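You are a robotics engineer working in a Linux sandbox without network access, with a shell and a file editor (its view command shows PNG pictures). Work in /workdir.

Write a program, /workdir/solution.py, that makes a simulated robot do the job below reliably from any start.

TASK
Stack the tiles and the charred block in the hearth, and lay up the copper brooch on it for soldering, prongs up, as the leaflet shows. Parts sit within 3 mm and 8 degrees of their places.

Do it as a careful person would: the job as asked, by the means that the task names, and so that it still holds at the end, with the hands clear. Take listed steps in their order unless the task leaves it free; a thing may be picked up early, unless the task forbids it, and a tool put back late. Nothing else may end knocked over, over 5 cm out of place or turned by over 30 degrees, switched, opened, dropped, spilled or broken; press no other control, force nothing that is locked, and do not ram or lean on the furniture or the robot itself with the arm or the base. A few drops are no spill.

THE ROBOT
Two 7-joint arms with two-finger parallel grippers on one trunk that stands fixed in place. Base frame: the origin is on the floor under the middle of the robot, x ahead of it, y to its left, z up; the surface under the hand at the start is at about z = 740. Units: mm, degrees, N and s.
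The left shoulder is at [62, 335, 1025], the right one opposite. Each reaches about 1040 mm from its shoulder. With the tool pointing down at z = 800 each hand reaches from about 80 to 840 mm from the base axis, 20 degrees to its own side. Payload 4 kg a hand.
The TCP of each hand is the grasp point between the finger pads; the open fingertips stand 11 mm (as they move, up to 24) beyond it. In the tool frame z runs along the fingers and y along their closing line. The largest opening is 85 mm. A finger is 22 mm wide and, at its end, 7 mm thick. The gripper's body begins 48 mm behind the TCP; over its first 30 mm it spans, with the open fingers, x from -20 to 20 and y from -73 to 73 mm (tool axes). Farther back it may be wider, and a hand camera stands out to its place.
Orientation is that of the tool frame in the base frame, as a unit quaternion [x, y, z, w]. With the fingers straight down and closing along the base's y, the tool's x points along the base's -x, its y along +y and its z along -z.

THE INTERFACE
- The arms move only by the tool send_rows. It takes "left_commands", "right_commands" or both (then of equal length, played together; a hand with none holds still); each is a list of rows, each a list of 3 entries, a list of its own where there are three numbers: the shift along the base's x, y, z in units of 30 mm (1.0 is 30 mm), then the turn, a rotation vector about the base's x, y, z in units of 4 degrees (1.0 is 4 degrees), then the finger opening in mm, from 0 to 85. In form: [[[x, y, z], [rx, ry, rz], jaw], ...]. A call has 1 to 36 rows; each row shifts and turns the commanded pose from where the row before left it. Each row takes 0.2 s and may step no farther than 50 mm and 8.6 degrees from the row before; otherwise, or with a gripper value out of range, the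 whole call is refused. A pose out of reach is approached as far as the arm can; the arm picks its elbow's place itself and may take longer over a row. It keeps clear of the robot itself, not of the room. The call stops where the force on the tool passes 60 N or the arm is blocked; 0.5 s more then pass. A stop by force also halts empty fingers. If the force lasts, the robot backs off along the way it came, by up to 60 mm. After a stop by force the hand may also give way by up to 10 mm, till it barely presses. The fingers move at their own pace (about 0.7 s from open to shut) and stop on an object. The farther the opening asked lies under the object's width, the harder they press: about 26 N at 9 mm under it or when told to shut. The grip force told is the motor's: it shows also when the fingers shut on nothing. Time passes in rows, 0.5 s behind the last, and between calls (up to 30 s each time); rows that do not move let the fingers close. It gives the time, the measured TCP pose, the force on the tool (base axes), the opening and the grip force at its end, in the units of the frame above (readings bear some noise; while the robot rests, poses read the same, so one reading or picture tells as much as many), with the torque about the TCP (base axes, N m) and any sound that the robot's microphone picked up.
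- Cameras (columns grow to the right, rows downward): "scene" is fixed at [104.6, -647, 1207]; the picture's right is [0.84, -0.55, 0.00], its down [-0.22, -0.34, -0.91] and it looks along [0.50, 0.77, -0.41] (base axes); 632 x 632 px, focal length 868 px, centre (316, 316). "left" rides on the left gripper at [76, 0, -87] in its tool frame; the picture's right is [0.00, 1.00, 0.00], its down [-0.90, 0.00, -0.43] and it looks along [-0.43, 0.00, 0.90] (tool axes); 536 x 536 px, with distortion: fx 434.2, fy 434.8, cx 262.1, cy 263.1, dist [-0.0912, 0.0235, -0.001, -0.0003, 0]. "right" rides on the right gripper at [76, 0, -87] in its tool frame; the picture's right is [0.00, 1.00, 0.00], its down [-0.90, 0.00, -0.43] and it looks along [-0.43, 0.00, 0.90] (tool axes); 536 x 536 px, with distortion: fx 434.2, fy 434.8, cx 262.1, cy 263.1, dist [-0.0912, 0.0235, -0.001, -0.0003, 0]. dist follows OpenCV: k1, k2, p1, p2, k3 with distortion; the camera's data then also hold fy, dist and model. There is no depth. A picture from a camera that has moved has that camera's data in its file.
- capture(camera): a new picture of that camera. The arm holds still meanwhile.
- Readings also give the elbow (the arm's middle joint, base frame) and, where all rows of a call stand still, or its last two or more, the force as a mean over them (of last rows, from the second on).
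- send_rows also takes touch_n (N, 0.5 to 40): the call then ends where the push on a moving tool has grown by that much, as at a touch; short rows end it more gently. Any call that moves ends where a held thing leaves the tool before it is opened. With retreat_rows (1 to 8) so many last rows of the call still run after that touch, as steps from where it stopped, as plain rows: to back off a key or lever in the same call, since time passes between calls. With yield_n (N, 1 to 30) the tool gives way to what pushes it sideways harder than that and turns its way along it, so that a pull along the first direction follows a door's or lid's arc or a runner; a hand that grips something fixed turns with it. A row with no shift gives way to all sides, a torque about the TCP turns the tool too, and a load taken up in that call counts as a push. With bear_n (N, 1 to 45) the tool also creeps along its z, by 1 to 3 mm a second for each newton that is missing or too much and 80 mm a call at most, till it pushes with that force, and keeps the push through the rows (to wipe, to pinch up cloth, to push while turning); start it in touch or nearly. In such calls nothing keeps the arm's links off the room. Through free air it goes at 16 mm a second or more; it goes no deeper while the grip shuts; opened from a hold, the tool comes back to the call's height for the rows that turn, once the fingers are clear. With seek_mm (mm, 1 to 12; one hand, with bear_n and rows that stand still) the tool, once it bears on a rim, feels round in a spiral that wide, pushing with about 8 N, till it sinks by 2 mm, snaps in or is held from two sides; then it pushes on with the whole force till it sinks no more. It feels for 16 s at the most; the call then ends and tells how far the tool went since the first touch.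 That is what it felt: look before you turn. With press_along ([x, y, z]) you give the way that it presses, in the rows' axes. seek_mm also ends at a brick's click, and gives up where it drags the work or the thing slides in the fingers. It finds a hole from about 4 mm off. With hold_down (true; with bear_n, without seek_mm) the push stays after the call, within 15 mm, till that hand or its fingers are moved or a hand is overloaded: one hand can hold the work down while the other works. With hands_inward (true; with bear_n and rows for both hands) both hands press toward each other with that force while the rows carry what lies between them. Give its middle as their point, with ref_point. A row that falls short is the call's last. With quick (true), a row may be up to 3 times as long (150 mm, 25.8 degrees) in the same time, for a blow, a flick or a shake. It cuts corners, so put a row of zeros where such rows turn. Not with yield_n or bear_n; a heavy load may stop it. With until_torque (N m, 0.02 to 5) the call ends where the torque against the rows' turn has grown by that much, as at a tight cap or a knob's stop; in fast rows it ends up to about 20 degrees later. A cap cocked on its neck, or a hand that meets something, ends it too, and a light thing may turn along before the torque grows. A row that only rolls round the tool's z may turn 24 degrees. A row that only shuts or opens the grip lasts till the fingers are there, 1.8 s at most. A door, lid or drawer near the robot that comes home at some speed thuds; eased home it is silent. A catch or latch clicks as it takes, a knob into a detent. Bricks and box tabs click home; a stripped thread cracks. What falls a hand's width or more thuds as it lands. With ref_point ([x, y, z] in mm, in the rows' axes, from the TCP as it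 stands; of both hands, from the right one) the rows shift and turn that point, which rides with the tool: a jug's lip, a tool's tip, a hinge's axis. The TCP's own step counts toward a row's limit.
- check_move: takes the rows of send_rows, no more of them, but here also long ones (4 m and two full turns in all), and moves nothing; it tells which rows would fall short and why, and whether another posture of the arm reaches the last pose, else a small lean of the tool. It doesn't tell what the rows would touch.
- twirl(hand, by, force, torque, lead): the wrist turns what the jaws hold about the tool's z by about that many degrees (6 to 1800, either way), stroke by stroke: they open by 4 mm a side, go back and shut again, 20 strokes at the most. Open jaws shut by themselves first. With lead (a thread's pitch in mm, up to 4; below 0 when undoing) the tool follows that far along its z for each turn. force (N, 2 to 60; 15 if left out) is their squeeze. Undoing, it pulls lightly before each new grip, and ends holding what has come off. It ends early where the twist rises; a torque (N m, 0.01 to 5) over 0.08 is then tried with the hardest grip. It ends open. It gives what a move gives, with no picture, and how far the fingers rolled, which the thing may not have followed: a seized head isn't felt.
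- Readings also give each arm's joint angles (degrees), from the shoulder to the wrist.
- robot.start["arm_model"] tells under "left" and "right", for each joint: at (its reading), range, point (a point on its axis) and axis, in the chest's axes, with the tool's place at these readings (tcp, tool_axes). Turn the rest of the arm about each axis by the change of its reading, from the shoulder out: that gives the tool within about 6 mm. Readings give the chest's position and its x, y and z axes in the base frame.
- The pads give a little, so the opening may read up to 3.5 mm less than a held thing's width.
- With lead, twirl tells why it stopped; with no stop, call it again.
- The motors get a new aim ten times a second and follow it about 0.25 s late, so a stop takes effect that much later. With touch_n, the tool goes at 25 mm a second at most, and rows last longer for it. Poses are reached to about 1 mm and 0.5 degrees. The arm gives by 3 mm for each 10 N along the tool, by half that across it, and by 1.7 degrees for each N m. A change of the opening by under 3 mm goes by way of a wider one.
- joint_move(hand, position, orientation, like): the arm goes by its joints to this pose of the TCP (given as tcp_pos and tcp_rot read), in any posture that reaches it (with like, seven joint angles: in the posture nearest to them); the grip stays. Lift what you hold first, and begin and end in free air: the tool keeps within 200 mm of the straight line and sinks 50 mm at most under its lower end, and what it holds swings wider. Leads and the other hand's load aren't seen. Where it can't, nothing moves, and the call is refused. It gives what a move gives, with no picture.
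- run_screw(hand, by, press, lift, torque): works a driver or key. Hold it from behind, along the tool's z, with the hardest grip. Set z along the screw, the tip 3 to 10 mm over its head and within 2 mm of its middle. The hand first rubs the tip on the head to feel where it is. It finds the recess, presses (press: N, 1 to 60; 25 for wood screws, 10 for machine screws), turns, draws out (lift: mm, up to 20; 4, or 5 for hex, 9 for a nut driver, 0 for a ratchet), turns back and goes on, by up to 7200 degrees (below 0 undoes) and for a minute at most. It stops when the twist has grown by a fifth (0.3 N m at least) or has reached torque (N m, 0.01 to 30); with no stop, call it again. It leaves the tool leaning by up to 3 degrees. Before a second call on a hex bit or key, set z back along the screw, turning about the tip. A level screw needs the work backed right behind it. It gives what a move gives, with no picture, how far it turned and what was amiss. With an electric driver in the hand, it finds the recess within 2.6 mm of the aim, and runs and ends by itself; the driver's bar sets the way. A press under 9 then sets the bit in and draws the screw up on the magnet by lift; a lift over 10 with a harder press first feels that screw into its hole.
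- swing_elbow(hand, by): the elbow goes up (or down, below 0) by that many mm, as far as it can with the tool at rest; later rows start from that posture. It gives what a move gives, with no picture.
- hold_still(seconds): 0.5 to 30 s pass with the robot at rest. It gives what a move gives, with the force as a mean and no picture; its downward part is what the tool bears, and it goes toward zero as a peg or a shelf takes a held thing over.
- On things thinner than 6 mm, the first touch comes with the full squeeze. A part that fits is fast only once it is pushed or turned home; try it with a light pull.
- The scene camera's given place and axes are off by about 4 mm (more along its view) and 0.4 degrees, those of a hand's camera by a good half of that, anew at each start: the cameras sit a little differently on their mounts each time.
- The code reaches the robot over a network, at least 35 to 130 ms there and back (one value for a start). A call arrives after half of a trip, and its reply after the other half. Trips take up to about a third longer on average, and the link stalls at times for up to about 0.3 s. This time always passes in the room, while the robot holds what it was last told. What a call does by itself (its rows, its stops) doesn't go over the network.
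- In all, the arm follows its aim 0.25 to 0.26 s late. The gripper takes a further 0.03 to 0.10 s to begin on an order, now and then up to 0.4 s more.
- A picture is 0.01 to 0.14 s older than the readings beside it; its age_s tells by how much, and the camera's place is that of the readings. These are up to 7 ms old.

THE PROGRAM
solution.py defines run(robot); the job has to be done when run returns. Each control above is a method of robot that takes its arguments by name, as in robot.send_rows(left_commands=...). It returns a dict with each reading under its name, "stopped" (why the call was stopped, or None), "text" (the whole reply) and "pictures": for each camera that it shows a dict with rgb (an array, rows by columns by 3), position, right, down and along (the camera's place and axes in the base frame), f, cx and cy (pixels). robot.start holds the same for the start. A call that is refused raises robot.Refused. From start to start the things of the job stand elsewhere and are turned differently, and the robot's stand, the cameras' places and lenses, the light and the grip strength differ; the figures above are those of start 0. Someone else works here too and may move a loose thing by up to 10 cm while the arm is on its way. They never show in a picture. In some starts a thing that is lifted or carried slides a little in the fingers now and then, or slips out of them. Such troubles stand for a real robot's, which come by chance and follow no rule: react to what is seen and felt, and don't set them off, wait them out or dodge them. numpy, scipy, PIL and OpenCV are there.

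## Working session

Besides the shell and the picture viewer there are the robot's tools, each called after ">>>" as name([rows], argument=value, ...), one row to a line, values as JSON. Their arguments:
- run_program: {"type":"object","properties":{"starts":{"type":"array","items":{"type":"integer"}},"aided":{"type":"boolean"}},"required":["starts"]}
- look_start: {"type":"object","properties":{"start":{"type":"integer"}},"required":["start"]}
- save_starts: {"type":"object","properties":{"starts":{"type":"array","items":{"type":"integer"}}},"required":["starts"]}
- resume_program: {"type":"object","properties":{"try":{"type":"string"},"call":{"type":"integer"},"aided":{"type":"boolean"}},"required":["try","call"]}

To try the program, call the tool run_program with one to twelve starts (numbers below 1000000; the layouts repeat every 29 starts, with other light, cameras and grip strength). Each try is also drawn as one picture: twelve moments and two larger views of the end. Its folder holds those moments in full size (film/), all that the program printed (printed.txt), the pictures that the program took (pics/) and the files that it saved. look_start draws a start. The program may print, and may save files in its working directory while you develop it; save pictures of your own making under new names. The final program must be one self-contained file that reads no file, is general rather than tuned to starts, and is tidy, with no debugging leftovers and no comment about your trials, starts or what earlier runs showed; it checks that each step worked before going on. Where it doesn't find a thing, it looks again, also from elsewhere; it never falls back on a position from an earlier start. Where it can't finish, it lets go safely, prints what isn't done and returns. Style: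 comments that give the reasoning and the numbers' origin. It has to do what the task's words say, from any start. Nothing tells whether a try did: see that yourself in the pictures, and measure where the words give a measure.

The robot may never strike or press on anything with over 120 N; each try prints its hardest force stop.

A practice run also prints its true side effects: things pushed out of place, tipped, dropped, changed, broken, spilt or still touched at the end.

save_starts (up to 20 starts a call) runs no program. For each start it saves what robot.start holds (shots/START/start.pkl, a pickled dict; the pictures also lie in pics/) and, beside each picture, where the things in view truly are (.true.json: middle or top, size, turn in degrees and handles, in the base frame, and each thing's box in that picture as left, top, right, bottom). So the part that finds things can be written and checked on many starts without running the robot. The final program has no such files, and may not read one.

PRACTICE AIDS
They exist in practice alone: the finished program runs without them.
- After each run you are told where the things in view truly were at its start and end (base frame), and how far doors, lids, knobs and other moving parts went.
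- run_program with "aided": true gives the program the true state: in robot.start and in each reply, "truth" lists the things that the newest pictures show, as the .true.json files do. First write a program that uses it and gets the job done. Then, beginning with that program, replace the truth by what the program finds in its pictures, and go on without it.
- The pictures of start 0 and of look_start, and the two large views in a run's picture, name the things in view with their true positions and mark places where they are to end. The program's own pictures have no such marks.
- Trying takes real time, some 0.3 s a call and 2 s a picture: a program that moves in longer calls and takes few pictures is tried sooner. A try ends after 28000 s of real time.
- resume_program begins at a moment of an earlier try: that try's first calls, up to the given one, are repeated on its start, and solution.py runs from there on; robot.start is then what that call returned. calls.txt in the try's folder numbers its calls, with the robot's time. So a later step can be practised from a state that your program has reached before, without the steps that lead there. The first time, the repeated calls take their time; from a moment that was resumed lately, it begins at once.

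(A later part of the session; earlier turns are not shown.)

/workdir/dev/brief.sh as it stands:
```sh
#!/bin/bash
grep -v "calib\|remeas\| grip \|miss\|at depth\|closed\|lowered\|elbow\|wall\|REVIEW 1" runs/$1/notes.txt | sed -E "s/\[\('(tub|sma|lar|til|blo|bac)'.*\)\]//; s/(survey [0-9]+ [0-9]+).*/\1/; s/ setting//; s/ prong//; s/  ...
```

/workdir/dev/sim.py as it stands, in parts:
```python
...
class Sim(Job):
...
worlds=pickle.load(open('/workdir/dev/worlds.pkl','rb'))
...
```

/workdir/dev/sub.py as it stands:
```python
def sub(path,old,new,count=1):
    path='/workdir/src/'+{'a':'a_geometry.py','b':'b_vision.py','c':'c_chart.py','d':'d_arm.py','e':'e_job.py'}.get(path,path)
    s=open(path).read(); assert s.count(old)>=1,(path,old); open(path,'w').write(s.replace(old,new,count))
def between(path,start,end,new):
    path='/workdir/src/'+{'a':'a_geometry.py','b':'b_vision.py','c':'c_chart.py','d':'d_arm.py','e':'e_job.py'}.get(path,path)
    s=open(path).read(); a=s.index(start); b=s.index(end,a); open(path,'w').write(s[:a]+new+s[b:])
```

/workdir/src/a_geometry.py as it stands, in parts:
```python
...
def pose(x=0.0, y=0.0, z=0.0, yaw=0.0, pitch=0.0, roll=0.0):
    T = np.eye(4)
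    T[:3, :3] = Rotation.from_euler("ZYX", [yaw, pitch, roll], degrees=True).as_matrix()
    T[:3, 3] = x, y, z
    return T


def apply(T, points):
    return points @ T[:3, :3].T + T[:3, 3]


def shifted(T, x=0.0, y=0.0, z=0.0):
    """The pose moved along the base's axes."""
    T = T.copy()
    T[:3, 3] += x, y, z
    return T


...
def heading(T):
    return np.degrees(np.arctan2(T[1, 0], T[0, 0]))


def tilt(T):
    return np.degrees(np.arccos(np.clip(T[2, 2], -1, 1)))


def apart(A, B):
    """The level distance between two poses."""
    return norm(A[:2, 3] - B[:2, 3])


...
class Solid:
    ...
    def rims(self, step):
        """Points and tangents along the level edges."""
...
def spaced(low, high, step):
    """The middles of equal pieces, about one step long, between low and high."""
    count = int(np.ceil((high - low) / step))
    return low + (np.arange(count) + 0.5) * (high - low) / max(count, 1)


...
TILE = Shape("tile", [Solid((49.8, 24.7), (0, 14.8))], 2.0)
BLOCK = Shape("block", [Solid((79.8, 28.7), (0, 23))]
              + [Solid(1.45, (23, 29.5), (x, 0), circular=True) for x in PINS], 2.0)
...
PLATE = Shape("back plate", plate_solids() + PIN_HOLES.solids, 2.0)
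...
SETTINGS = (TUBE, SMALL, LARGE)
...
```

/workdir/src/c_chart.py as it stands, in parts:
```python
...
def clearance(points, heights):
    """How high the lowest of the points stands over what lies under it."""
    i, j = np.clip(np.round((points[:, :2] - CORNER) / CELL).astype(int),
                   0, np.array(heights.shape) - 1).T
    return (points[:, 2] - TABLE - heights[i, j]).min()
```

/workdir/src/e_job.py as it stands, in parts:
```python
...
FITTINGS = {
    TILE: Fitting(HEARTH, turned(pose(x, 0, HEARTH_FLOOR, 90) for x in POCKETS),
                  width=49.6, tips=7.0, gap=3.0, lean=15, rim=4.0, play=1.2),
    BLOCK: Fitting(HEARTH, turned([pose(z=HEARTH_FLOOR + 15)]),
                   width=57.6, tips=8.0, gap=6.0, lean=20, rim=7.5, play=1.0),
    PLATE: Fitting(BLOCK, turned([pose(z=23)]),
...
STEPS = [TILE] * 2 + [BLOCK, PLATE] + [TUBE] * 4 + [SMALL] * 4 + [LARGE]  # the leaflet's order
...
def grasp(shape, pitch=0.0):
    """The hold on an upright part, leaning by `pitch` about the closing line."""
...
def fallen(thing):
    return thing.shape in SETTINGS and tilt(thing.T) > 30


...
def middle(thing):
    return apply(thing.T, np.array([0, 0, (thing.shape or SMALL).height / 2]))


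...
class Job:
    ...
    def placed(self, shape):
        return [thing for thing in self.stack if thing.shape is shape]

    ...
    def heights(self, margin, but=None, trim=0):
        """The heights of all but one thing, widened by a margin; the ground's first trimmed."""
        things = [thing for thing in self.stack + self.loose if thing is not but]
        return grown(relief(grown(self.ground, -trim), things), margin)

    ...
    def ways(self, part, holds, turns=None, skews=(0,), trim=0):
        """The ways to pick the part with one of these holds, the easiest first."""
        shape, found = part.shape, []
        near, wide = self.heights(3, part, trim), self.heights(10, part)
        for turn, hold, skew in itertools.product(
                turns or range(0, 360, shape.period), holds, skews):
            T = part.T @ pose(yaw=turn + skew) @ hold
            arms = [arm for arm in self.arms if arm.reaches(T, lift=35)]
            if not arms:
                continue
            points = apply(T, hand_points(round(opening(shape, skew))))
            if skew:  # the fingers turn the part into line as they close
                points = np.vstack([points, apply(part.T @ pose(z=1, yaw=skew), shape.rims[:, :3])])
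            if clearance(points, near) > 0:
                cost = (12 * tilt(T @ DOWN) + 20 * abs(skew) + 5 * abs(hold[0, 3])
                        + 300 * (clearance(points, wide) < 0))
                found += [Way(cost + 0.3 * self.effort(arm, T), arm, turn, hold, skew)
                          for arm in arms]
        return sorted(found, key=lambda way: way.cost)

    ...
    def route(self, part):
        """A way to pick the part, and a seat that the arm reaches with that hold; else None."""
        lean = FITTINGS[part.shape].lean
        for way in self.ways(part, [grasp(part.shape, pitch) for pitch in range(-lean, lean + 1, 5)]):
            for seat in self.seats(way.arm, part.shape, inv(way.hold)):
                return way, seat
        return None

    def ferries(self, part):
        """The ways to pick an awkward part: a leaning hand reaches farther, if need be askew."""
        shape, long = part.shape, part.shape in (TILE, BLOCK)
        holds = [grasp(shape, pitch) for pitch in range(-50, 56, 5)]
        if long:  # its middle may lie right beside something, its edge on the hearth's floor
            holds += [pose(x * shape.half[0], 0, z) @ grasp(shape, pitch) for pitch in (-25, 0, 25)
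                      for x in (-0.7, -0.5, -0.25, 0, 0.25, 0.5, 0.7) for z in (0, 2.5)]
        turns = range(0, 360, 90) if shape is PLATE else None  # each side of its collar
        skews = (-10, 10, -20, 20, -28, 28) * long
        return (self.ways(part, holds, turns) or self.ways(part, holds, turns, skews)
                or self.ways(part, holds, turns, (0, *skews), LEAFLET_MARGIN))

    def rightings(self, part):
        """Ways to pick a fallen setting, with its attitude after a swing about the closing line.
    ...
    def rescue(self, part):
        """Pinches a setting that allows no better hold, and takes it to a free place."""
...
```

>>> run_program(starts=[46,49,50,52,53,54,55,56,35,40])

```text
start 46: the program ran to its end; ended at 715 s after 449 calls; force stops 0; side effects: none; picture: runs/019_start46/film.png
truly, at the start (base frame, mm): clay hearth tile middle [657.0, 216.0, 747.0], turned -87.0 degrees; clay hearth tile middle [451.0, 245.0, 747.0], turned -117.0 degrees; pinned charred block middle [717.0, 364.0, 755.0], turned -149.0 degrees; brooch back plate middle [717.0, -160.0, 745.0], turned -65.0 degrees; round tube setting middle [573.0, 151.0, 747.0], turned -59.0 degrees; small prong setting middle [602.0, -214.0, 749.0], turned -95.0 degrees; round tube setting middle [794.0, -160.0, 747.0], turned 1.0 degrees; small prong setting middle [522.0, -79.0, 749.0], turned 68.0 degrees; round tube setting middle [387.0, -143.0, 747.0], turned 148.0 degrees; small prong setting middle [845.0, -296.0, 749.0], turned -44.0 degrees; round tube setting middle [545.0, 34.0, 747.0], turned 3.0 degrees; small prong setting middle [519.0, -136.0, 749.0], turned -1.0 degrees; large prong setting middle [700.0, -292.0, 753.0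], turned -52.0 degrees; link plate middle [570.0, -395.0, 744.0], turned -96.0 degrees; link plate middle [655.0, -386.0, 744.0], turned -85.0 degrees; long pendant plate middle [612.0, -484.0, 745.0], turned -86.0 degrees
truly, at the end (base frame, mm): clay hearth tile middle [660.0, 53.0, 751.0], turned -90.0 degrees; clay hearth tile middle [661.0, -13.0, 751.0], turned -90.0 degrees; pinned charred block middle [660.0, 21.0, 774.0], turned -90.0 degrees; brooch back plate middle [660.0, 21.0, 788.0], turned -92.0 degrees; round tube setting middle [649.0, 50.0, 792.0], turned -173.0 degrees; small prong setting middle [648.0, -8.0, 793.0], turned -25.0 degrees; round tube setting middle [671.0, -8.0, 792.0], turned -39.0 degrees; small prong setting middle [632.0, 33.0, 793.0], turned 66.0 degrees; round tube setting middle [690.0, 32.0, 792.0], turned -86.0 degrees; small prong setting middle [673.0, 49.0, 793.0], turned -24.0 degrees; round tube setting middle [631.0, 10.0, 792.0], turned -21.0 degrees; small prong setting middle [689.0, 7.0, 793.0], turned 66.0 degrees; large prong setting middle [660.0, 20.0, 798.0], turned -2.0 degrees; brooch leaflet middle [942.0, 0.0, 873.0], turned -89.0 degrees; link plate middle [655.0, -386.0, 744.0], turned -85.0 degrees; link plate middle [570.0, -395.0, 744.0], turned -96.0 degrees
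Looking again, since the small prong setting did not go into its seat.
calls 449 pictures 152 cpu 81

start 49: the program ran to its end; ended at 705 s after 445 calls; force stops 0; side effects: none; picture: runs/019_start49/film.png
truly, at the start (base frame, mm): clay hearth tile middle [462.0, 88.0, 747.0], turned 95.0 degrees; clay hearth tile middle [561.0, 246.0, 747.0], turned 157.0 degrees; pinned charred block middle [477.0, 402.0, 755.0], turned 110.0 degrees; brooch back plate middle [690.0, -87.0, 745.0], turned -89.0 degrees; round tube setting middle [697.0, -159.0, 747.0], turned -45.0 degrees; small prong setting middle [755.0, 66.0, 749.0], turned 110.0 degrees; round tube setting middle [780.0, -202.0, 747.0], turned 120.0 degrees; small prong setting middle [642.0, -158.0, 749.0], turned -152.0 degrees; round tube setting middle [498.0, -273.0, 747.0], turned 34.0 degrees; small prong setting middle [463.0, -24.0, 749.0], turned -97.0 degrees; round tube setting middle [551.0, -198.0, 747.0], turned -43.0 degrees; small prong setting middle [731.0, 144.0, 749.0], turned -64.0 degrees; large prong setting middle [601.0, -112.0, 753.0], turned 112.0 degrees; link plate middle [520.0, -345.0, 744.0], turned -96.0 degrees; link plate middle [605.0, -336.0, 744.0], turned -85.0 degrees; long pendant plate middle [562.0, -434.0, 745.0], turned -86.0 degrees
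truly, at the end (base frame, mm): clay hearth tile middle [611.0, 103.0, 751.0], turned 90.0 degrees; clay hearth tile middle [609.0, 38.0, 751.0], turned 90.0 degrees; pinned charred block middle [609.0, 69.0, 774.0], turned 90.0 degrees; brooch back plate middle [609.0, 69.0, 788.0], turned -93.0 degrees; round tube setting middle [580.0, 59.0, 792.0], turned -40.0 degrees; small prong setting middle [638.0, 56.0, 793.0], turned 155.0 degrees; round tube setting middle [638.0, 79.0, 792.0], turned -99.0 degrees; small prong setting middle [596.0, 41.0, 793.0], turned -115.0 degrees; round tube setting middle [599.0, 98.0, 792.0], turned 99.0 degrees; small prong setting middle [623.0, 97.0, 793.0], turned 65.0 degrees; round tube setting middle [620.0, 39.0, 792.0], turned -37.0 degrees; small prong setting middle [581.0, 82.0, 793.0], turned -26.0 degrees; large prong setting middle [609.0, 68.0, 798.0], turned 177.0 degrees; brooch leaflet middle [887.0, 84.0, 873.0], turned -90.0 degrees; link plate middle [605.0, -336.0, 744.0], turned -85.0 degrees; link plate middle [520.0, -345.0, 744.0], turned -96.0 degrees
Looking again, since the tile is no longer where it was.
Looking again, since the block has moved in the fingers.
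calls 445 pictures 154 cpu 63

start 50: the program ran to its end; ended at 695 s after 418 calls; force stops 0; side effects: none; picture: runs/019_start50/film.png
truly, at the start (base frame, mm): clay hearth tile middle [374.0, 202.0, 747.0], turned 99.0 degrees; clay hearth tile middle [477.0, 386.0, 747.0], turned -65.0 degrees; pinned charred block middle [675.0, 404.0, 755.0], turned 138.0 degrees; brooch back plate middle [692.0, -88.0, 745.0], turned -107.0 degrees; round tube setting middle [726.0, 198.0, 747.0], turned -177.0 degrees; small prong setting middle [562.0, -49.0, 749.0], turned -174.0 degrees; round tube setting middle [787.0, -146.0, 747.0], turned -168.0 degrees; small prong setting middle [565.0, -184.0, 749.0], turned 111.0 degrees; round tube setting middle [565.0, -96.0, 747.0], turned -63.0 degrees; small prong setting middle [758.0, -208.0, 749.0], turned 140.0 degrees; round tube setting middle [367.0, 58.0, 747.0], turned -80.0 degrees; small prong setting middle [457.0, -79.0, 749.0], turned -3.0 degrees; large prong setting middle [601.0, -220.0, 753.0], turned 110.0 degrees; link plate middle [520.0, -295.0, 744.0], turned -96.0 degrees; long pendant plate middle [562.0, -384.0, 745.0], turned -86.0 degrees; link plate middle [605.0, -286.0, 744.0], turned -85.0 degrees
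truly, at the end (base frame, mm): clay hearth tile middle [609.0, 152.0, 751.0], turned 90.0 degrees; clay hearth tile middle [610.0, 86.0, 751.0], turned -90.0 degrees; pinned charred block middle [609.0, 120.0, 774.0], turned 90.0 degrees; brooch back plate middle [609.0, 119.0, 788.0], turned -92.0 degrees; round tube setting middle [598.0, 148.0, 792.0], turned 174.0 degrees; small prong setting middle [580.0, 132.0, 793.0], turned -116.0 degrees; round tube setting middle [638.0, 130.0, 792.0], turned 122.0 degrees; small prong setting middle [621.0, 148.0, 793.0], turned -113.0 degrees; round tube setting middle [620.0, 91.0, 792.0], turned -41.0 degrees; small prong setting middle [596.0, 91.0, 793.0], turned 157.0 degrees; round tube setting middle [580.0, 109.0, 792.0], turned -74.0 degrees; small prong setting middle [636.0, 106.0, 793.0], turned 66.0 degrees; large prong setting middle [608.0, 119.0, 798.0], turned 178.0 degrees; brooch leaflet middle [890.0, 124.0, 873.0], turned -87.0 degrees; link plate middle [605.0, -286.0, 744.0], turned -85.0 degrees; link plate middle [520.0, -295.0, 744.0], turned -96.0 degrees
calls 418 pictures 142 cpu 85

start 52: the program ran to its end; ended at 541 s after 345 calls; force stops 0; side effects: none; picture: runs/019_start52/film.png
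truly, at the start (base frame, mm): clay hearth tile middle [465.0, 18.0, 747.0], turned -92.0 degrees; clay hearth tile middle [443.0, 244.0, 747.0], turned 40.0 degrees; pinned charred block middle [593.0, 395.0, 755.0], turned -120.0 degrees; brooch back plate middle [681.0, -85.0, 745.0], turned 90.0 degrees; round tube setting middle [542.0, -119.0, 747.0], turned -15.0 degrees; small prong setting middle [728.0, 66.0, 749.0], turned 51.0 degrees; round tube setting middle [610.0, -168.0, 747.0], turned 121.0 degrees; small prong setting middle [749.0, 6.0, 749.0], turned 68.0 degrees; round tube setting middle [675.0, -189.0, 747.0], turned -8.0 degrees; small prong setting middle [520.0, -42.0, 749.0], turned 172.0 degrees; round tube setting middle [448.0, 107.0, 747.0], turned -142.0 degrees; small prong setting middle [494.0, -229.0, 749.0], turned -175.0 degrees; large prong setting middle [605.0, -84.0, 753.0], turned 127.0 degrees; link plate middle [520.0, -345.0, 744.0], turned -96.0 degrees; link plate middle [605.0, -336.0, 744.0], turned -85.0 degrees; long pendant plate middle [562.0, -434.0, 745.0], turned -86.0 degrees
truly, at the end (base frame, mm): clay hearth tile middle [610.0, 37.0, 751.0], turned -90.0 degrees; clay hearth tile middle [610.0, 102.0, 751.0], turned 90.0 degrees; pinned charred block middle [611.0, 70.0, 774.0], turned -90.0 degrees; brooch back plate middle [611.0, 70.0, 788.0], turned 89.0 degrees; round tube setting middle [623.0, 41.0, 792.0], turned -22.0 degrees; small prong setting middle [583.0, 82.0, 793.0], turned 67.0 degrees; round tube setting middle [583.0, 59.0, 792.0], turned -113.0 degrees; small prong setting middle [624.0, 99.0, 793.0], turned 67.0 degrees; round tube setting middle [640.0, 82.0, 792.0],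 turned -46.0 degrees; small prong setting middle [640.0, 57.0, 793.0], turned 157.0 degrees; round tube setting middle [600.0, 98.0, 792.0], turned -151.0 degrees; small prong setting middle [599.0, 42.0, 793.0], turned -113.0 degrees; large prong setting middle [612.0, 71.0, 798.0], turned 179.0 degrees; brooch leaflet middle [877.0, 49.0, 873.0], turned -88.0 degrees; link plate middle [520.0, -345.0, 744.0], turned -96.0 degrees; long pendant plate middle [562.0, -434.0, 745.0], turned -86.0 degrees
calls 345 pictures 121 cpu 56

start 53: the program ran to its end; ended at 529 s after 348 calls; force stops 0; side effects: none; picture: runs/019_start53/film.png
truly, at the start (base frame, mm): clay hearth tile middle [614.0, 224.0, 747.0], turned 122.0 degrees; clay hearth tile middle [469.0, 302.0, 747.0], turned 133.0 degrees; pinned charred block middle [680.0, 371.0, 755.0], turned 14.0 degrees; brooch back plate middle [558.0, -185.0, 745.0], turned 128.0 degrees; round tube setting middle [688.0, -119.0, 747.0], turned -165.0 degrees; small prong setting middle [475.0, 89.0, 749.0], turned -104.0 degrees; round tube setting middle [464.0, -243.0, 747.0], turned -124.0 degrees; small prong setting middle [680.0, -198.0, 749.0], turned -134.0 degrees; round tube setting middle [635.0, -143.0, 747.0], turned -79.0 degrees; small prong setting middle [708.0, 103.0, 749.0], turned -56.0 degrees; round tube setting middle [515.0, 31.0, 747.0], turned 176.0 degrees; small prong setting middle [731.0, -49.0, 749.0], turned 83.0 degrees; large prong setting middle [730.0, -104.0, 753.0], turned 169.0 degrees; link plate middle [520.0, -395.0, 744.0], turned -96.0 degrees; link plate middle [605.0, -386.0, 744.0], turned -85.0 degrees; long pendant plate middle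 [562.0, -484.0, 745.0], turned -86.0 degrees
truly, at the end (base frame, mm): clay hearth tile middle [610.0, 52.0, 751.0], turned 90.0 degrees; clay hearth tile middle [610.0, -13.0, 751.0], turned -90.0 degrees; pinned charred block middle [610.0, 21.0, 774.0], turned -90.0 degrees; brooch back plate middle [610.0, 20.0, 788.0], turned 89.0 degrees; round tube setting middle [621.0, -8.0, 792.0], turned 67.0 degrees; small prong setting middle [622.0, 49.0, 793.0], turned -24.0 degrees; round tube setting middle [581.0, 9.0, 792.0], turned -42.0 degrees; small prong setting middle [597.0, -8.0, 793.0], turned -113.0 degrees; round tube setting middle [638.0, 32.0, 792.0], turned 48.0 degrees; small prong setting middle [581.0, 33.0, 793.0], turned -114.0 degrees; round tube setting middle [598.0, 49.0, 792.0], turned 169.0 degrees; small prong setting middle [638.0, 8.0, 793.0], turned -23.0 degrees; large prong setting middle [610.0, 20.0, 798.0], turned 179.0 degrees; brooch leaflet middle [880.0, -47.0, 873.0], turned -87.0 degrees; link plate middle [605.0, -386.0, 744.0], turned -85.0 degrees
calls 348 pictures 116 cpu 53

start 54: the program ran to its end; ended at 667 s after 440 calls; force stops 0; side effects: none; picture: runs/019_start54/film.png
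truly, at the start (base frame, mm): clay hearth tile middle [409.0, 54.0, 747.0], turned -1.0 degrees; clay hearth tile middle [453.0, 296.0, 747.0], turned 179.0 degrees; pinned charred block middle [610.0, 305.0, 755.0], turned 24.0 degrees; brooch back plate middle [677.0, -107.0, 745.0], turned 105.0 degrees; round tube setting middle [507.0, 37.0, 747.0], turned 119.0 degrees; small prong setting middle [581.0, -198.0, 749.0], turned 75.0 degrees; round tube setting middle [456.0, -111.0, 747.0], turned -21.0 degrees; small prong setting middle [527.0, 196.0, 749.0], turned 79.0 degrees; round tube setting middle [711.0, 48.0, 747.0], turned -31.0 degrees; small prong setting middle [588.0, -141.0, 749.0], turned 22.0 degrees; round tube setting middle [532.0, -77.0, 747.0], turned -144.0 degrees; small prong setting middle [391.0, -124.0, 749.0], turned -41.0 degrees; large prong setting middle [467.0, 46.0, 753.0], turned -113.0 degrees; link plate middle [520.0, -344.0, 744.0], turned -96.0 degrees; link plate middle [605.0, -335.0, 744.0], turned -85.0 degrees; long pendant plate middle [562.0, -434.0, 745.0], turned -86.0 degrees
truly, at the end (base frame, mm): clay hearth tile middle [610.0, 37.0, 751.0], turned 90.0 degrees; clay hearth tile middle [610.0, 102.0, 751.0], turned -90.0 degrees; pinned charred block middle [610.0, 71.0, 774.0], turned 90.0 degrees; brooch back plate middle [609.0, 71.0, 788.0], turned 90.0 degrees; round tube setting middle [597.0, 100.0, 792.0], turned 126.0 degrees; small prong setting middle [622.0, 100.0, 793.0], turned -112.0 degrees; round tube setting middle [638.0, 83.0, 792.0], turned 62.0 degrees; small prong setting middle [581.0, 83.0, 793.0], turned 67.0 degrees; round tube setting middle [621.0, 42.0, 792.0],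 turned -54.0 degrees; small prong setting middle [637.0, 59.0, 793.0], turned 67.0 degrees; round tube setting middle [580.0, 59.0, 792.0], turned -62.0 degrees; small prong setting middle [597.0, 43.0, 793.0], turned 67.0 degrees; large prong setting middle [610.0, 71.0, 798.0], turned -90.0 degrees; brooch leaflet middle [889.0, 72.0, 873.0], turned -88.0 degrees; link plate middle [605.0, -335.0, 744.0], turned -85.0 degrees; link plate middle [520.0, -344.0, 744.0], turned -96.0 degrees
Looking again, since the tile is no longer where it was.
Looking again, since the large prong setting has moved in the fingers.
calls 440 pictures 154 cpu 65

start 55: the program ran to its end; ended at 780 s after 494 calls; force stops 0; side effects: none; picture: runs/019_start55/film.png
truly, at the start (base frame, mm): clay hearth tile middle [718.0, 88.0, 747.0], turned -5.0 degrees; clay hearth tile middle [439.0, 380.0, 747.0], turned 87.0 degrees; pinned charred block middle [579.0, 368.0, 755.0], turned -63.0 degrees; brooch back plate middle [802.0, -243.0, 745.0], turned -153.0 degrees; round tube setting middle [595.0, 202.0, 747.0], turned 176.0 degrees; small prong setting middle [403.0, 121.0, 749.0], turned 158.0 degrees; round tube setting middle [560.0, 232.0, 747.0], turned 130.0 degrees; small prong setting middle [418.0, -80.0, 749.0], turned 132.0 degrees; round tube setting middle [466.0, 81.0, 747.0], turned -165.0 degrees; small prong setting middle [493.0, 176.0, 749.0], turned -73.0 degrees; round tube setting middle [534.0, -46.0, 747.0], turned 101.0 degrees; small prong setting middle [750.0, -85.0, 749.0], turned -160.0 degrees; large prong setting middle [576.0, -212.0, 753.0], turned -100.0 degrees; link plate middle [520.0, -344.0, 744.0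], turned -96.0 degrees; link plate middle [605.0, -335.0, 744.0], turned -85.0 degrees
truly, at the end (base frame, mm): clay hearth tile middle [610.0, 102.0, 751.0], turned -90.0 degrees; clay hearth tile middle [609.0, 37.0, 751.0], turned 90.0 degrees; pinned charred block middle [610.0, 71.0, 774.0], turned -90.0 degrees; brooch back plate middle [610.0, 70.0, 788.0], turned -91.0 degrees; round tube setting middle [582.0, 59.0, 792.0], turned 107.0 degrees; small prong setting middle [582.0, 82.0, 793.0], turned 156.0 degrees; round tube setting middle [599.0, 99.0, 792.0], turned 121.0 degrees; small prong setting middle [598.0, 42.0, 793.0], turned -113.0 degrees; round tube setting middle [639.0, 81.0, 792.0], turned -80.0 degrees; small prong setting middle [623.0, 98.0, 793.0], turned -23.0 degrees; round tube setting middle [622.0, 41.0, 792.0], turned 92.0 degrees; small prong setting middle [639.0, 58.0, 793.0], turned 157.0 degrees; large prong setting middle [610.0, 70.0, 798.0], turned -90.0 degrees; brooch leaflet middle [890.0, 78.0, 873.0], turned -90.0 degrees; link plate middle [520.0, -344.0, 744.0], turned -96.0 degrees; long pendant plate middle [562.0, -434.0, 745.0], turned -86.0 degrees
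Looking again, since the left hand was stopped in row 12 (left hand): the held thing left the tool.
Looking again, since the fingers touch something on their way down to the tile.
Looking again, since the tile has moved in the fingers.
calls 494 pictures 167 cpu 70

start 56: the program ran to its end; ended at 735 s after 465 calls; force stops 0; side effects: none; picture: runs/019_start56/film.png
truly, at the start (base frame, mm): clay hearth tile middle [500.0, 123.0, 747.0], turned -170.0 degrees; clay hearth tile middle [545.0, 291.0, 747.0], turned 28.0 degrees; pinned charred block middle [696.0, 240.0, 755.0], turned -113.0 degrees; brooch back plate middle [704.0, -216.0, 745.0], turned -68.0 degrees; round tube setting middle [448.0, 45.0, 747.0], turned 150.0 degrees; small prong setting middle [612.0, -117.0, 749.0], turned -177.0 degrees; round tube setting middle [600.0, 155.0, 747.0], turned 102.0 degrees; small prong setting middle [789.0, 13.0, 749.0], turned 51.0 degrees; round tube setting middle [558.0, -158.0, 747.0], turned -23.0 degrees; small prong setting middle [537.0, 27.0, 749.0], turned -92.0 degrees; round tube setting middle [688.0, -130.0, 747.0], turned -126.0 degrees; small prong setting middle [503.0, -78.0, 749.0], turned 98.0 degrees; large prong setting middle [761.0, -317.0, 753.0], turned -16.0 degrees; link plate middle [570.0, -395.0, 744.0], turned -96.0 degrees; link plate middle [655.0, -386.0, 744.0], turned -85.0 degrees; long pendant plate middle [612.0, -484.0, 745.0], turned -86.0 degrees
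truly, at the end (base frame, mm): clay hearth tile middle [660.0, 53.0, 751.0], turned -90.0 degrees; clay hearth tile middle [661.0, -13.0, 751.0], turned 90.0 degrees; pinned charred block middle [661.0, 19.0, 774.0], turned -90.0 degrees; brooch back plate middle [661.0, 18.0, 788.0], turned -92.0 degrees; round tube setting middle [690.0, 29.0, 792.0], turned -99.0 degrees; small prong setting middle [674.0, 46.0, 793.0], turned -23.0 degrees; round tube setting middle [672.0, -10.0, 792.0], turned 154.0 degrees; small prong setting middle [689.0, 5.0, 793.0], turned -24.0 degrees; round tube setting middle [650.0, 47.0, 792.0], turned 58.0 degrees; small prong setting middle [633.0, 30.0, 793.0], turned -114.0 degrees; round tube setting middle [632.0, 7.0, 792.0], turned -135.0 degrees; small prong setting middle [648.0, -11.0, 793.0], turned 156.0 degrees; large prong setting middle [661.0, 18.0, 798.0], turned 88.0 degrees; brooch leaflet middle [937.0, 20.0, 873.0], turned -90.0 degrees; link plate middle [655.0, -386.0, 744.0], turned -85.0 degrees
calls 465 pictures 162 cpu 95

start 35: the program ran to its end; ended at 585 s after 367 calls; force stops 0; side effects: none; picture: runs/019_start35/film.png
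truly, at the start (base frame, mm): clay hearth tile middle [412.0, 332.0, 747.0], turned -36.0 degrees; clay hearth tile middle [679.0, 400.0, 747.0], turned 117.0 degrees; pinned charred block middle [635.0, 280.0, 755.0], turned 161.0 degrees; brooch back plate middle [717.0, -45.0, 745.0], turned 36.0 degrees; round tube setting middle [456.0, 190.0, 747.0], turned -32.0 degrees; small prong setting middle [562.0, -104.0, 749.0], turned -167.0 degrees; round tube setting middle [732.0, 120.0, 747.0], turned -114.0 degrees; small prong setting middle [493.0, 27.0, 749.0], turned 10.0 degrees; round tube setting middle [579.0, -162.0, 747.0], turned -3.0 degrees; small prong setting middle [722.0, 38.0, 749.0], turned 169.0 degrees; round tube setting middle [363.0, -66.0, 747.0], turned 175.0 degrees; small prong setting middle [780.0, -153.0, 749.0], turned 167.0 degrees; large prong setting middle [481.0, -56.0, 753.0], turned 32.0 degrees; link plate middle [520.0, -345.0, 744.0], turned -96.0 degrees; link plate middle [605.0, -336.0, 744.0], turned -85.0 degrees; long pendant plate middle [562.0, -434.0, 745.0], turned -86.0 degrees
truly, at the end (base frame, mm): clay hearth tile middle [610.0, 103.0, 751.0], turned -89.0 degrees; clay hearth tile middle [610.0, 38.0, 751.0], turned 90.0 degrees; pinned charred block middle [611.0, 70.0, 774.0], turned 90.0 degrees; brooch back plate middle [611.0, 70.0, 788.0], turned 90.0 degrees; round tube setting middle [583.0, 58.0, 792.0], turned 51.0 degrees; small prong setting middle [623.0, 98.0, 793.0], turned -22.0 degrees; round tube setting middle [599.0, 98.0, 792.0], turned -106.0 degrees; small prong setting middle [640.0, 58.0, 793.0], turned 68.0 degrees; round tube setting middle [623.0, 41.0, 792.0],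 turned 5.0 degrees; small prong setting middle [582.0, 81.0, 793.0], turned 158.0 degrees; round tube setting middle [640.0, 82.0, 792.0], turned -116.0 degrees; small prong setting middle [599.0, 41.0, 793.0], turned 158.0 degrees; large prong setting middle [611.0, 70.0, 798.0], turned 90.0 degrees; brooch leaflet middle [895.0, 81.0, 873.0], turned -90.0 degrees
calls 367 pictures 125 cpu 63

start 40: the program ran to its end; ended at 474 s after 288 calls; force stops 0; side effects: none; picture: runs/019_start40/film.png
truly, at the start (base frame, mm): clay hearth tile middle [406.0, -23.0, 747.0], turned 106.0 degrees; clay hearth tile middle [587.0, 166.0, 747.0], turned 14.0 degrees; pinned charred block middle [712.0, 245.0, 755.0], turned -82.0 degrees; brooch back plate middle [625.0, -220.0, 745.0], turned -175.0 degrees; round tube setting middle [422.0, -293.0, 747.0], turned 38.0 degrees; small prong setting middle [527.0, -194.0, 749.0], turned -135.0 degrees; round tube setting middle [710.0, -106.0, 747.0], turned 135.0 degrees; small prong setting middle [440.0, -233.0, 749.0], turned 146.0 degrees; round tube setting middle [686.0, -345.0, 747.0], turned -162.0 degrees; small prong setting middle [542.0, -337.0, 749.0], turned -80.0 degrees; round tube setting middle [498.0, -242.0, 747.0], turned -66.0 degrees; small prong setting middle [821.0, -278.0, 749.0], turned 109.0 degrees; large prong setting middle [727.0, 16.0, 753.0], turned 81.0 degrees; link plate middle [520.0, -445.0, 744.0], turned -96.0 degrees; link plate middle [605.0, -436.0, 744.0], turned -85.0 degrees; long pendant plate middle [562.0, -534.0, 745.0], turned -86.0 degrees
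truly, at the end (base frame, mm): clay hearth tile middle [610.0, -64.0, 751.0], turned 90.0 degrees; clay hearth tile middle [607.0, 10.0, 756.0], turned 87.0 degrees; pinned charred block middle [712.0, 245.0, 755.0], turned -82.0 degrees; brooch back plate middle [625.0, -220.0, 745.0], turned -175.0 degrees; round tube setting middle [422.0, -293.0, 747.0], turned 38.0 degrees; small prong setting middle [527.0, -194.0, 749.0], turned -135.0 degrees; round tube setting middle [710.0, -106.0, 747.0], turned 135.0 degrees; small prong setting middle [440.0, -233.0, 749.0], turned 146.0 degrees; round tube setting middle [686.0, -345.0, 747.0], turned -162.0 degrees; small prong setting middle [542.0, -337.0, 749.0], turned -80.0 degrees; round tube setting middle [498.0, -242.0, 747.0], turned -66.0 degrees; small prong setting middle [821.0, -278.0, 749.0], turned 109.0 degrees; large prong setting middle [727.0, 16.0, 753.0], turned 81.0 degrees; link plate middle [520.0, -445.0, 744.0], turned -96.0 degrees; long pendant plate middle [562.0, -534.0, 745.0], turned -86.0 degrees; link plate middle [605.0, -436.0, 744.0], turned -85.0 degrees
Looking again, since the left hand was stopped in row 4 (left hand): the held thing left the tool.
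Looking again, since neither hand can get at the dropped tile.
Looking again, since neither hand can get at the dropped tile.
Looking again, since no tile was found.
Looking again, since no tile was found.
Looking again, since no tile was found.
Looking again, since no tile was found.
Looking again, since no tile was found.
Not done: tile, block, back plate, tube setting, tube setting, tube setting, tube setting, small prong setting, small prong setting, small prong setting, small prong setting, large prong setting
calls 288 pictures 97 cpu 55
```

```bash
cd /workdir && dev/brief.sh 019_start40 | head -32; grep -B28 "TROUBLE" runs/019_start46/notes.txt | grep -v remeas | cut -c1-130
```

```text
 22 survey 13 13
 58 REVIEW 0
 63 identify tile [587.29 165.87 740.63 104.51] s=1.06 1 
 63 PICK tile left [587.29 165.87] 0 lean 0 0
 70 SEAT tile left
 72 STOP [607.7 1.74 807. ] [609.9 2.31 801.53] 40.4 [0.0, 0.1, -0.6]
 72 TROUBLE the left hand was stopped in row 4 (left hand): the held thing left the tool
 76 stray tile [609. 14. 749.49 180. ] s=0.27 [ 60. 106.]
 96 survey 13 13
104 identify tile [606.94 9.46 749.07 177. ] s=1.01 3 PROPPED
104 TROUBLE neither hand can get at the dropped tile
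113 stray tile [609. 15. 749.49 180. ] s=0.29 [ 62. 106.]
133 survey 13 13
141 identify tile [606.91 9.77 749.75 176.94] s=0.98 3 PROPPED
141 TROUBLE neither hand can get at the dropped tile
150 stray tile [609. 14. 749.49 180. ] s=0.28 [ 60. 106.]
170 survey 12 13
172 identify tile [405.89 -23.65 740.69 15.91] s=1.07 1 
172 PICK tile right [405.89 -23.65] 0 lean 0 0
178 SEAT tile right
194 TROUBLE no tile was found
198 stray tile [ 786.53 -142.2 740.75 129.29] s=0.02 [ 4.5 106.52]
216 survey 11 12
216 TROUBLE no tile was found
221 stray tile [ 790.5 -149.5 740.75 135. ] s=0.03 [1.41 2.83]
239 survey 11 12
239 TROUBLE no tile was found
244 stray tile [ 792.29 -149.58 740.75 129.29] s=0.03 [ 4.08 85.28]
263 survey 11 12
263 TROUBLE no tile was found
268 stray tile [ 784.04 -137.34 740.75 128.33] s=0.03 [ 7.81 119.63]
286 survey 11 12
342 miss [ 0.33 -0.27  6.58 -0.1  -0.65  0.16]
343 lowered [ 0.18  0.5   2.8  -0.05  0.09  0.13] [0.2, -0.4, 0.6] stopped in row 9
345 grip small [672.03  49.95 792.22 -23.83] s=0.80 [ 0.02 -0.03 -0.04 -0.12  0.34 -0.36] 12.0
345 miss [-0.03  0.37  6.34 -0.21  0.18 -0.19]
346 lowered [-0.21 -0.09  2.04 -0.13  0.11 -0.11] [0.7, 0.4, 0.3] stopped in row 9
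348 grip small [672.01  49.27 791.48 -23.73] s=0.78 [-0.06  0.03 -0.08  0.09  3.95  0.12] 12.0
348 miss [-0.01 -0.38  5.67 -0.15  4.17 -0.04]
349 lowered [-0.58 -0.06  2.68  0.15 -0.11 -0.13] [0.2, 0.8, 1.0] stopped in row 1
351 grip small [671.64  49.73 792.36 -23.82] s=0.76 [ 0.07  0.03  0.07  0.01 -4.06  0.03] 12.0
351 miss [-0.2  -0.04  6.57  0.2  -3.71 -0.18]
352 lowered [ 0.28  0.02  2.57  0.16 -0.08 -0.09] [0.8, 0.7, 0.9] stopped in row 1
354 grip small [672.45  50.3  791.93 -23.94] s=0.79 [ 0.04 -0.03 -0.03 -0.03  0.12 -0.14] 12.0
354 miss [ 0.17  0.85  6.22  0.19 -0.46 -0.27]
356 grip small [671.9   49.66 794.11 -22.96] s=0.84 [ 0.05 -0.    0.03 -0.07 -0.41  0.46] 12.0
356 miss [-0.23  0.02  8.42  0.12 -0.31  0.64]
357 lowered [ 0.31 -0.93  2.32 -0.54 -0.21 -0.2 ] [-0.3, -0.2, 0.1] stopped in row 1
359 grip small [671.73  48.8  791.6  -23.58] s=0.79 [ 0.03 -0.06 -0.07 -0.17  0.11 -0.12] 12.0
359 miss [ 0.07 -0.74  5.91 -0.58 -0.24  0.08]
361 grip small [671.96  49.22 793.77 -23.84] s=0.78 [ 0.04  0.01 -0.   -0.01 -0.14 -0.23] 12.0
361 miss [ 0.23 -0.37  8.15 -0.07 -0.39 -0.17]
362 lowered [-0.87  0.16  1.77 -0.16  0.22  0.02] [0.2, -0.9, 0.7] stopped in row 1
363 TROUBLE the small prong setting did not go into its seat
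```

```bash
cd /workdir && cat > dev/mc.py <<'E'
# mc.py kind n : how often is there a way to get at a part dropped near its seat
exec(open('/workdir/dev/sim.py').read().split("if __name__")[0])
from scipy.optimize import minimize
rng=np.random.default_rng(int(sys.argv[3]) if len(sys.argv)>3 else 1)
def built(i,k):
    s=Sim(worlds[i])
    for shape in STEPS[:k]:
        f=FITTINGS[shape]; parent=s.placed(f.parent)[0]
        seats=[q for q in f.seats if all(apart(parent.T@q,t.T)>10 for t in s.placed(shape))]
        part=next(t for t in s.loose if t.shape is shape); s.loose.remove(part); part.T=parent.T@seats[rng.integers(len(seats))]; s.stack.append(part)
    return s
def dense(shape):
    p=shape.rims[:,:3]
    if shape in(TILE,BLOCK): p=np.vstack([p,[(x,y,0) for x in spaced(-shape.half[0],shape.half[0],2) for y in spaced(-shape.half[1],shape.half[1],2)]])
    if shape is PLATE: p=np.vstack([p,[(x,y,0) for x in spaced(-26,26,2) for y in spaced(-26,26,2) if np.hypot(x,y)<26]])
    return p
def case(kind):
    i=int(rng.integers(29)); k={'tile':rng.integers(2),'block':2,'plate':3,'set':rng.integers(4,13)}[kind]
    s=built(i,k); shape=STEPS[k]; f=FITTINGS[shape]; parent=s.placed(f.parent)[0]
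    seats=[q for q in f.seats if all(apart(parent.T@q,t.T)>10 for t in s.placed(shape))]; seat=parent.T@seats[rng.integers(len(seats))]
    part=next(t for t in s.loose if t.shape is shape); h=s.heights(0,part); pts=dense(shape)
    for _ in range(200):
        sig=rng.choice([6,15,35]); xy=seat[:2,3]+rng.normal(0,sig,2); best=None
        if shape in SETTINGS:
            base=pose(yaw=rng.uniform(0,360),pitch=rng.choice([0,90,90,90,180]))@pose(yaw=90*rng.integers(4)); span=np.arange(-30,31,10)
            xy=seat[:2,3]+rng.normal(0,25,2)
        else: base=pose(yaw=heading(seat)+rng.normal(0,sig/2)); span=np.arange(-30,31,2.5)
        for p,r in itertools.product(span,span):
            T=pose(*xy,800,0,p,r)@base@pose(z=-shape.height/2); T=shifted(T,z=-clearance(apply(T,pts),h)+0.3); z=apply(T,np.array([0,0,shape.height/2]))[2]+1e-3*np.hypot(p,r)
            if best is None or z<best[0]: best=z,T,max(abs(p),abs(r))
        if best[2]<29: break
    part.T=best[1]; part.propped=True
    return s,part,i,seat
def way(s,part):
    if tilt(part.T)<5 and s.route(part): return 'route'
    if fallen(part) and s.rightings(part): return 'right'
    if not fallen(part) and s.ferries(part): return 'ferry'
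    if part.shape in SETTINGS:
        class Found(Exception): pass
        def travel(*a): raise Found
        s.travel=travel
        try: s.rescue(part)
        except Found: return 'pinch'
    return 'NONE'
if __name__=='__main__':
    out=collections.Counter(); t=time.time()
    for n in range(int(sys.argv[2])):
        s,part,i,seat=case(sys.argv[1]); w=way(s,part); out[w]+=1
        if w=='NONE': print(i,part.shape.name[:5],'hearth',s.stack[0].T[:2,3],'at',(middle(part)-s.stack[0].T[:3,3]).round(),'yaw %.0f tilt %.0f'%(heading(part.T),tilt(part.T)),flush=True)
    print(sys.argv[1],dict(out),round(time.time()-t))
E
(timeout 560 python dev/mc.py tile 60; timeout 200 python dev/mc.py plate 40) > /tmp/m1.txt 2>&1 & (timeout 280 python dev/mc.py block 40; timeout 280 python dev/mc.py set 50) > /tmp/m2.txt 2>&1; wait; cat /tmp/m1.txt /tmp/m2.txt
```

```text
7 tile hearth [610.  70.] at [-10.  46.  25.] yaw -1 tilt 13
11 tile hearth [610. -30.] at [  1. -46.  24.] yaw 180 tilt 10
28 tile hearth [660.  20.] at [ -3. -41.  16.] yaw -178 tilt 0
12 tile hearth [610.  20.] at [ -5. -42.  16.] yaw -1 tilt 0
tile {'ferry': 41, 'route': 15, 'NONE': 4} 10
plate {'route': 12, 'ferry': 28} 6
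block {'route': 34, 'ferry': 6} 6
22 tube  hearth [610. 121.] at [53.  4. 12.] yaw -59 tilt 104
set {'pinch': 29, 'right': 12, 'route': 8, 'NONE': 1} 23
```

```bash
cd /workdir && cat > /tmp/e1.py <<'E'
exec(open('/workdir/dev/sub.py').read())
sub('e','''            holds += [pose(x * shape.half[0], 0, z) @ grasp(shape, pitch) for pitch in (-25, 0, 25)
                      for x in (-0.7, -0.5, -0.25, 0, 0.25, 0.5, 0.7) for z in (0, 2.5)]
''','''            holds += [pose(x * shape.half[0], 0, z) @ grasp(shape, pitch) for pitch in (-25, 0, 25)
                      for x in np.linspace(-0.9, 0.9, 9) for z in (0, 2, 3.8)]
''')
sub('e','''5 * abs(hold[0, 3])
''','''5 * abs(hold[0, 3])
                        + 20 * hold[2, 3]
''')
E
python /tmp/e1.py; (timeout 560 python dev/mc.py tile 300 2; timeout 200 python dev/mc.py plate 150 2) > /tmp/m1.txt 2>&1 & (timeout 280 python dev/mc.py block 150 2; timeout 280 python dev/mc.py set 300 2) > /tmp/m2.txt 2>&1; wait; cat /tmp/m1.txt /tmp/m2.txt
```

```text
24 tile hearth [610.  20.] at [  2. -45.  25.] yaw 3 tilt 13
26 tile hearth [610.  71.] at [ 3. 43. 16.] yaw -176 tilt 0
0 tile hearth [660.  70.] at [  1. -43.  16.] yaw 179 tilt 0
17 tile hearth [660.  20.] at [-2. 41. 16.] yaw 0 tilt 0
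21 tile hearth [610. 120.] at [-2. 41. 16.] yaw 176 tilt 0
28 tile hearth [660.  20.] at [ -3. -43.  16.] yaw -179 tilt 0
24 tile hearth [610.  20.] at [  4. -45.  25.] yaw -178 tilt 13
22 tile hearth [610. 121.] at [  3. -43.  19.] yaw 4 tilt 4
17 tile hearth [660.  20.] at [ 6. 41. 23.] yaw 10 tilt 11
7 tile hearth [610.  70.] at [  1. -43.  16.] yaw -179 tilt 0
tile {'ferry': 197, 'route': 93, 'NONE': 10} 46
plate {'ferry': 116, 'route': 34} 22
block {'route': 113, 'ferry': 37} 24
2 tube  hearth [660. 120.] at [ 87. -39.   6.] yaw -27 tilt 90
6 tube  hearth [610.  70.] at [ 36. -48.  27.] yaw 14 tilt 76
8 tube  hearth [660. 120.] at [-35.  31.  36.] yaw 107 tilt 10
27 small hearth [660.  21.] at [38. 35. 27.] yaw 28 tilt 180
6 tube  hearth [610.  70.] at [38. 45. 25.] yaw -101 tilt 90
10 tube  hearth [610. -30.] at [48.  1. 16.] yaw 147 tilt 10
set {'right': 54, 'pinch': 188, 'ferry': 13, 'route': 39, 'NONE': 6} 141
```

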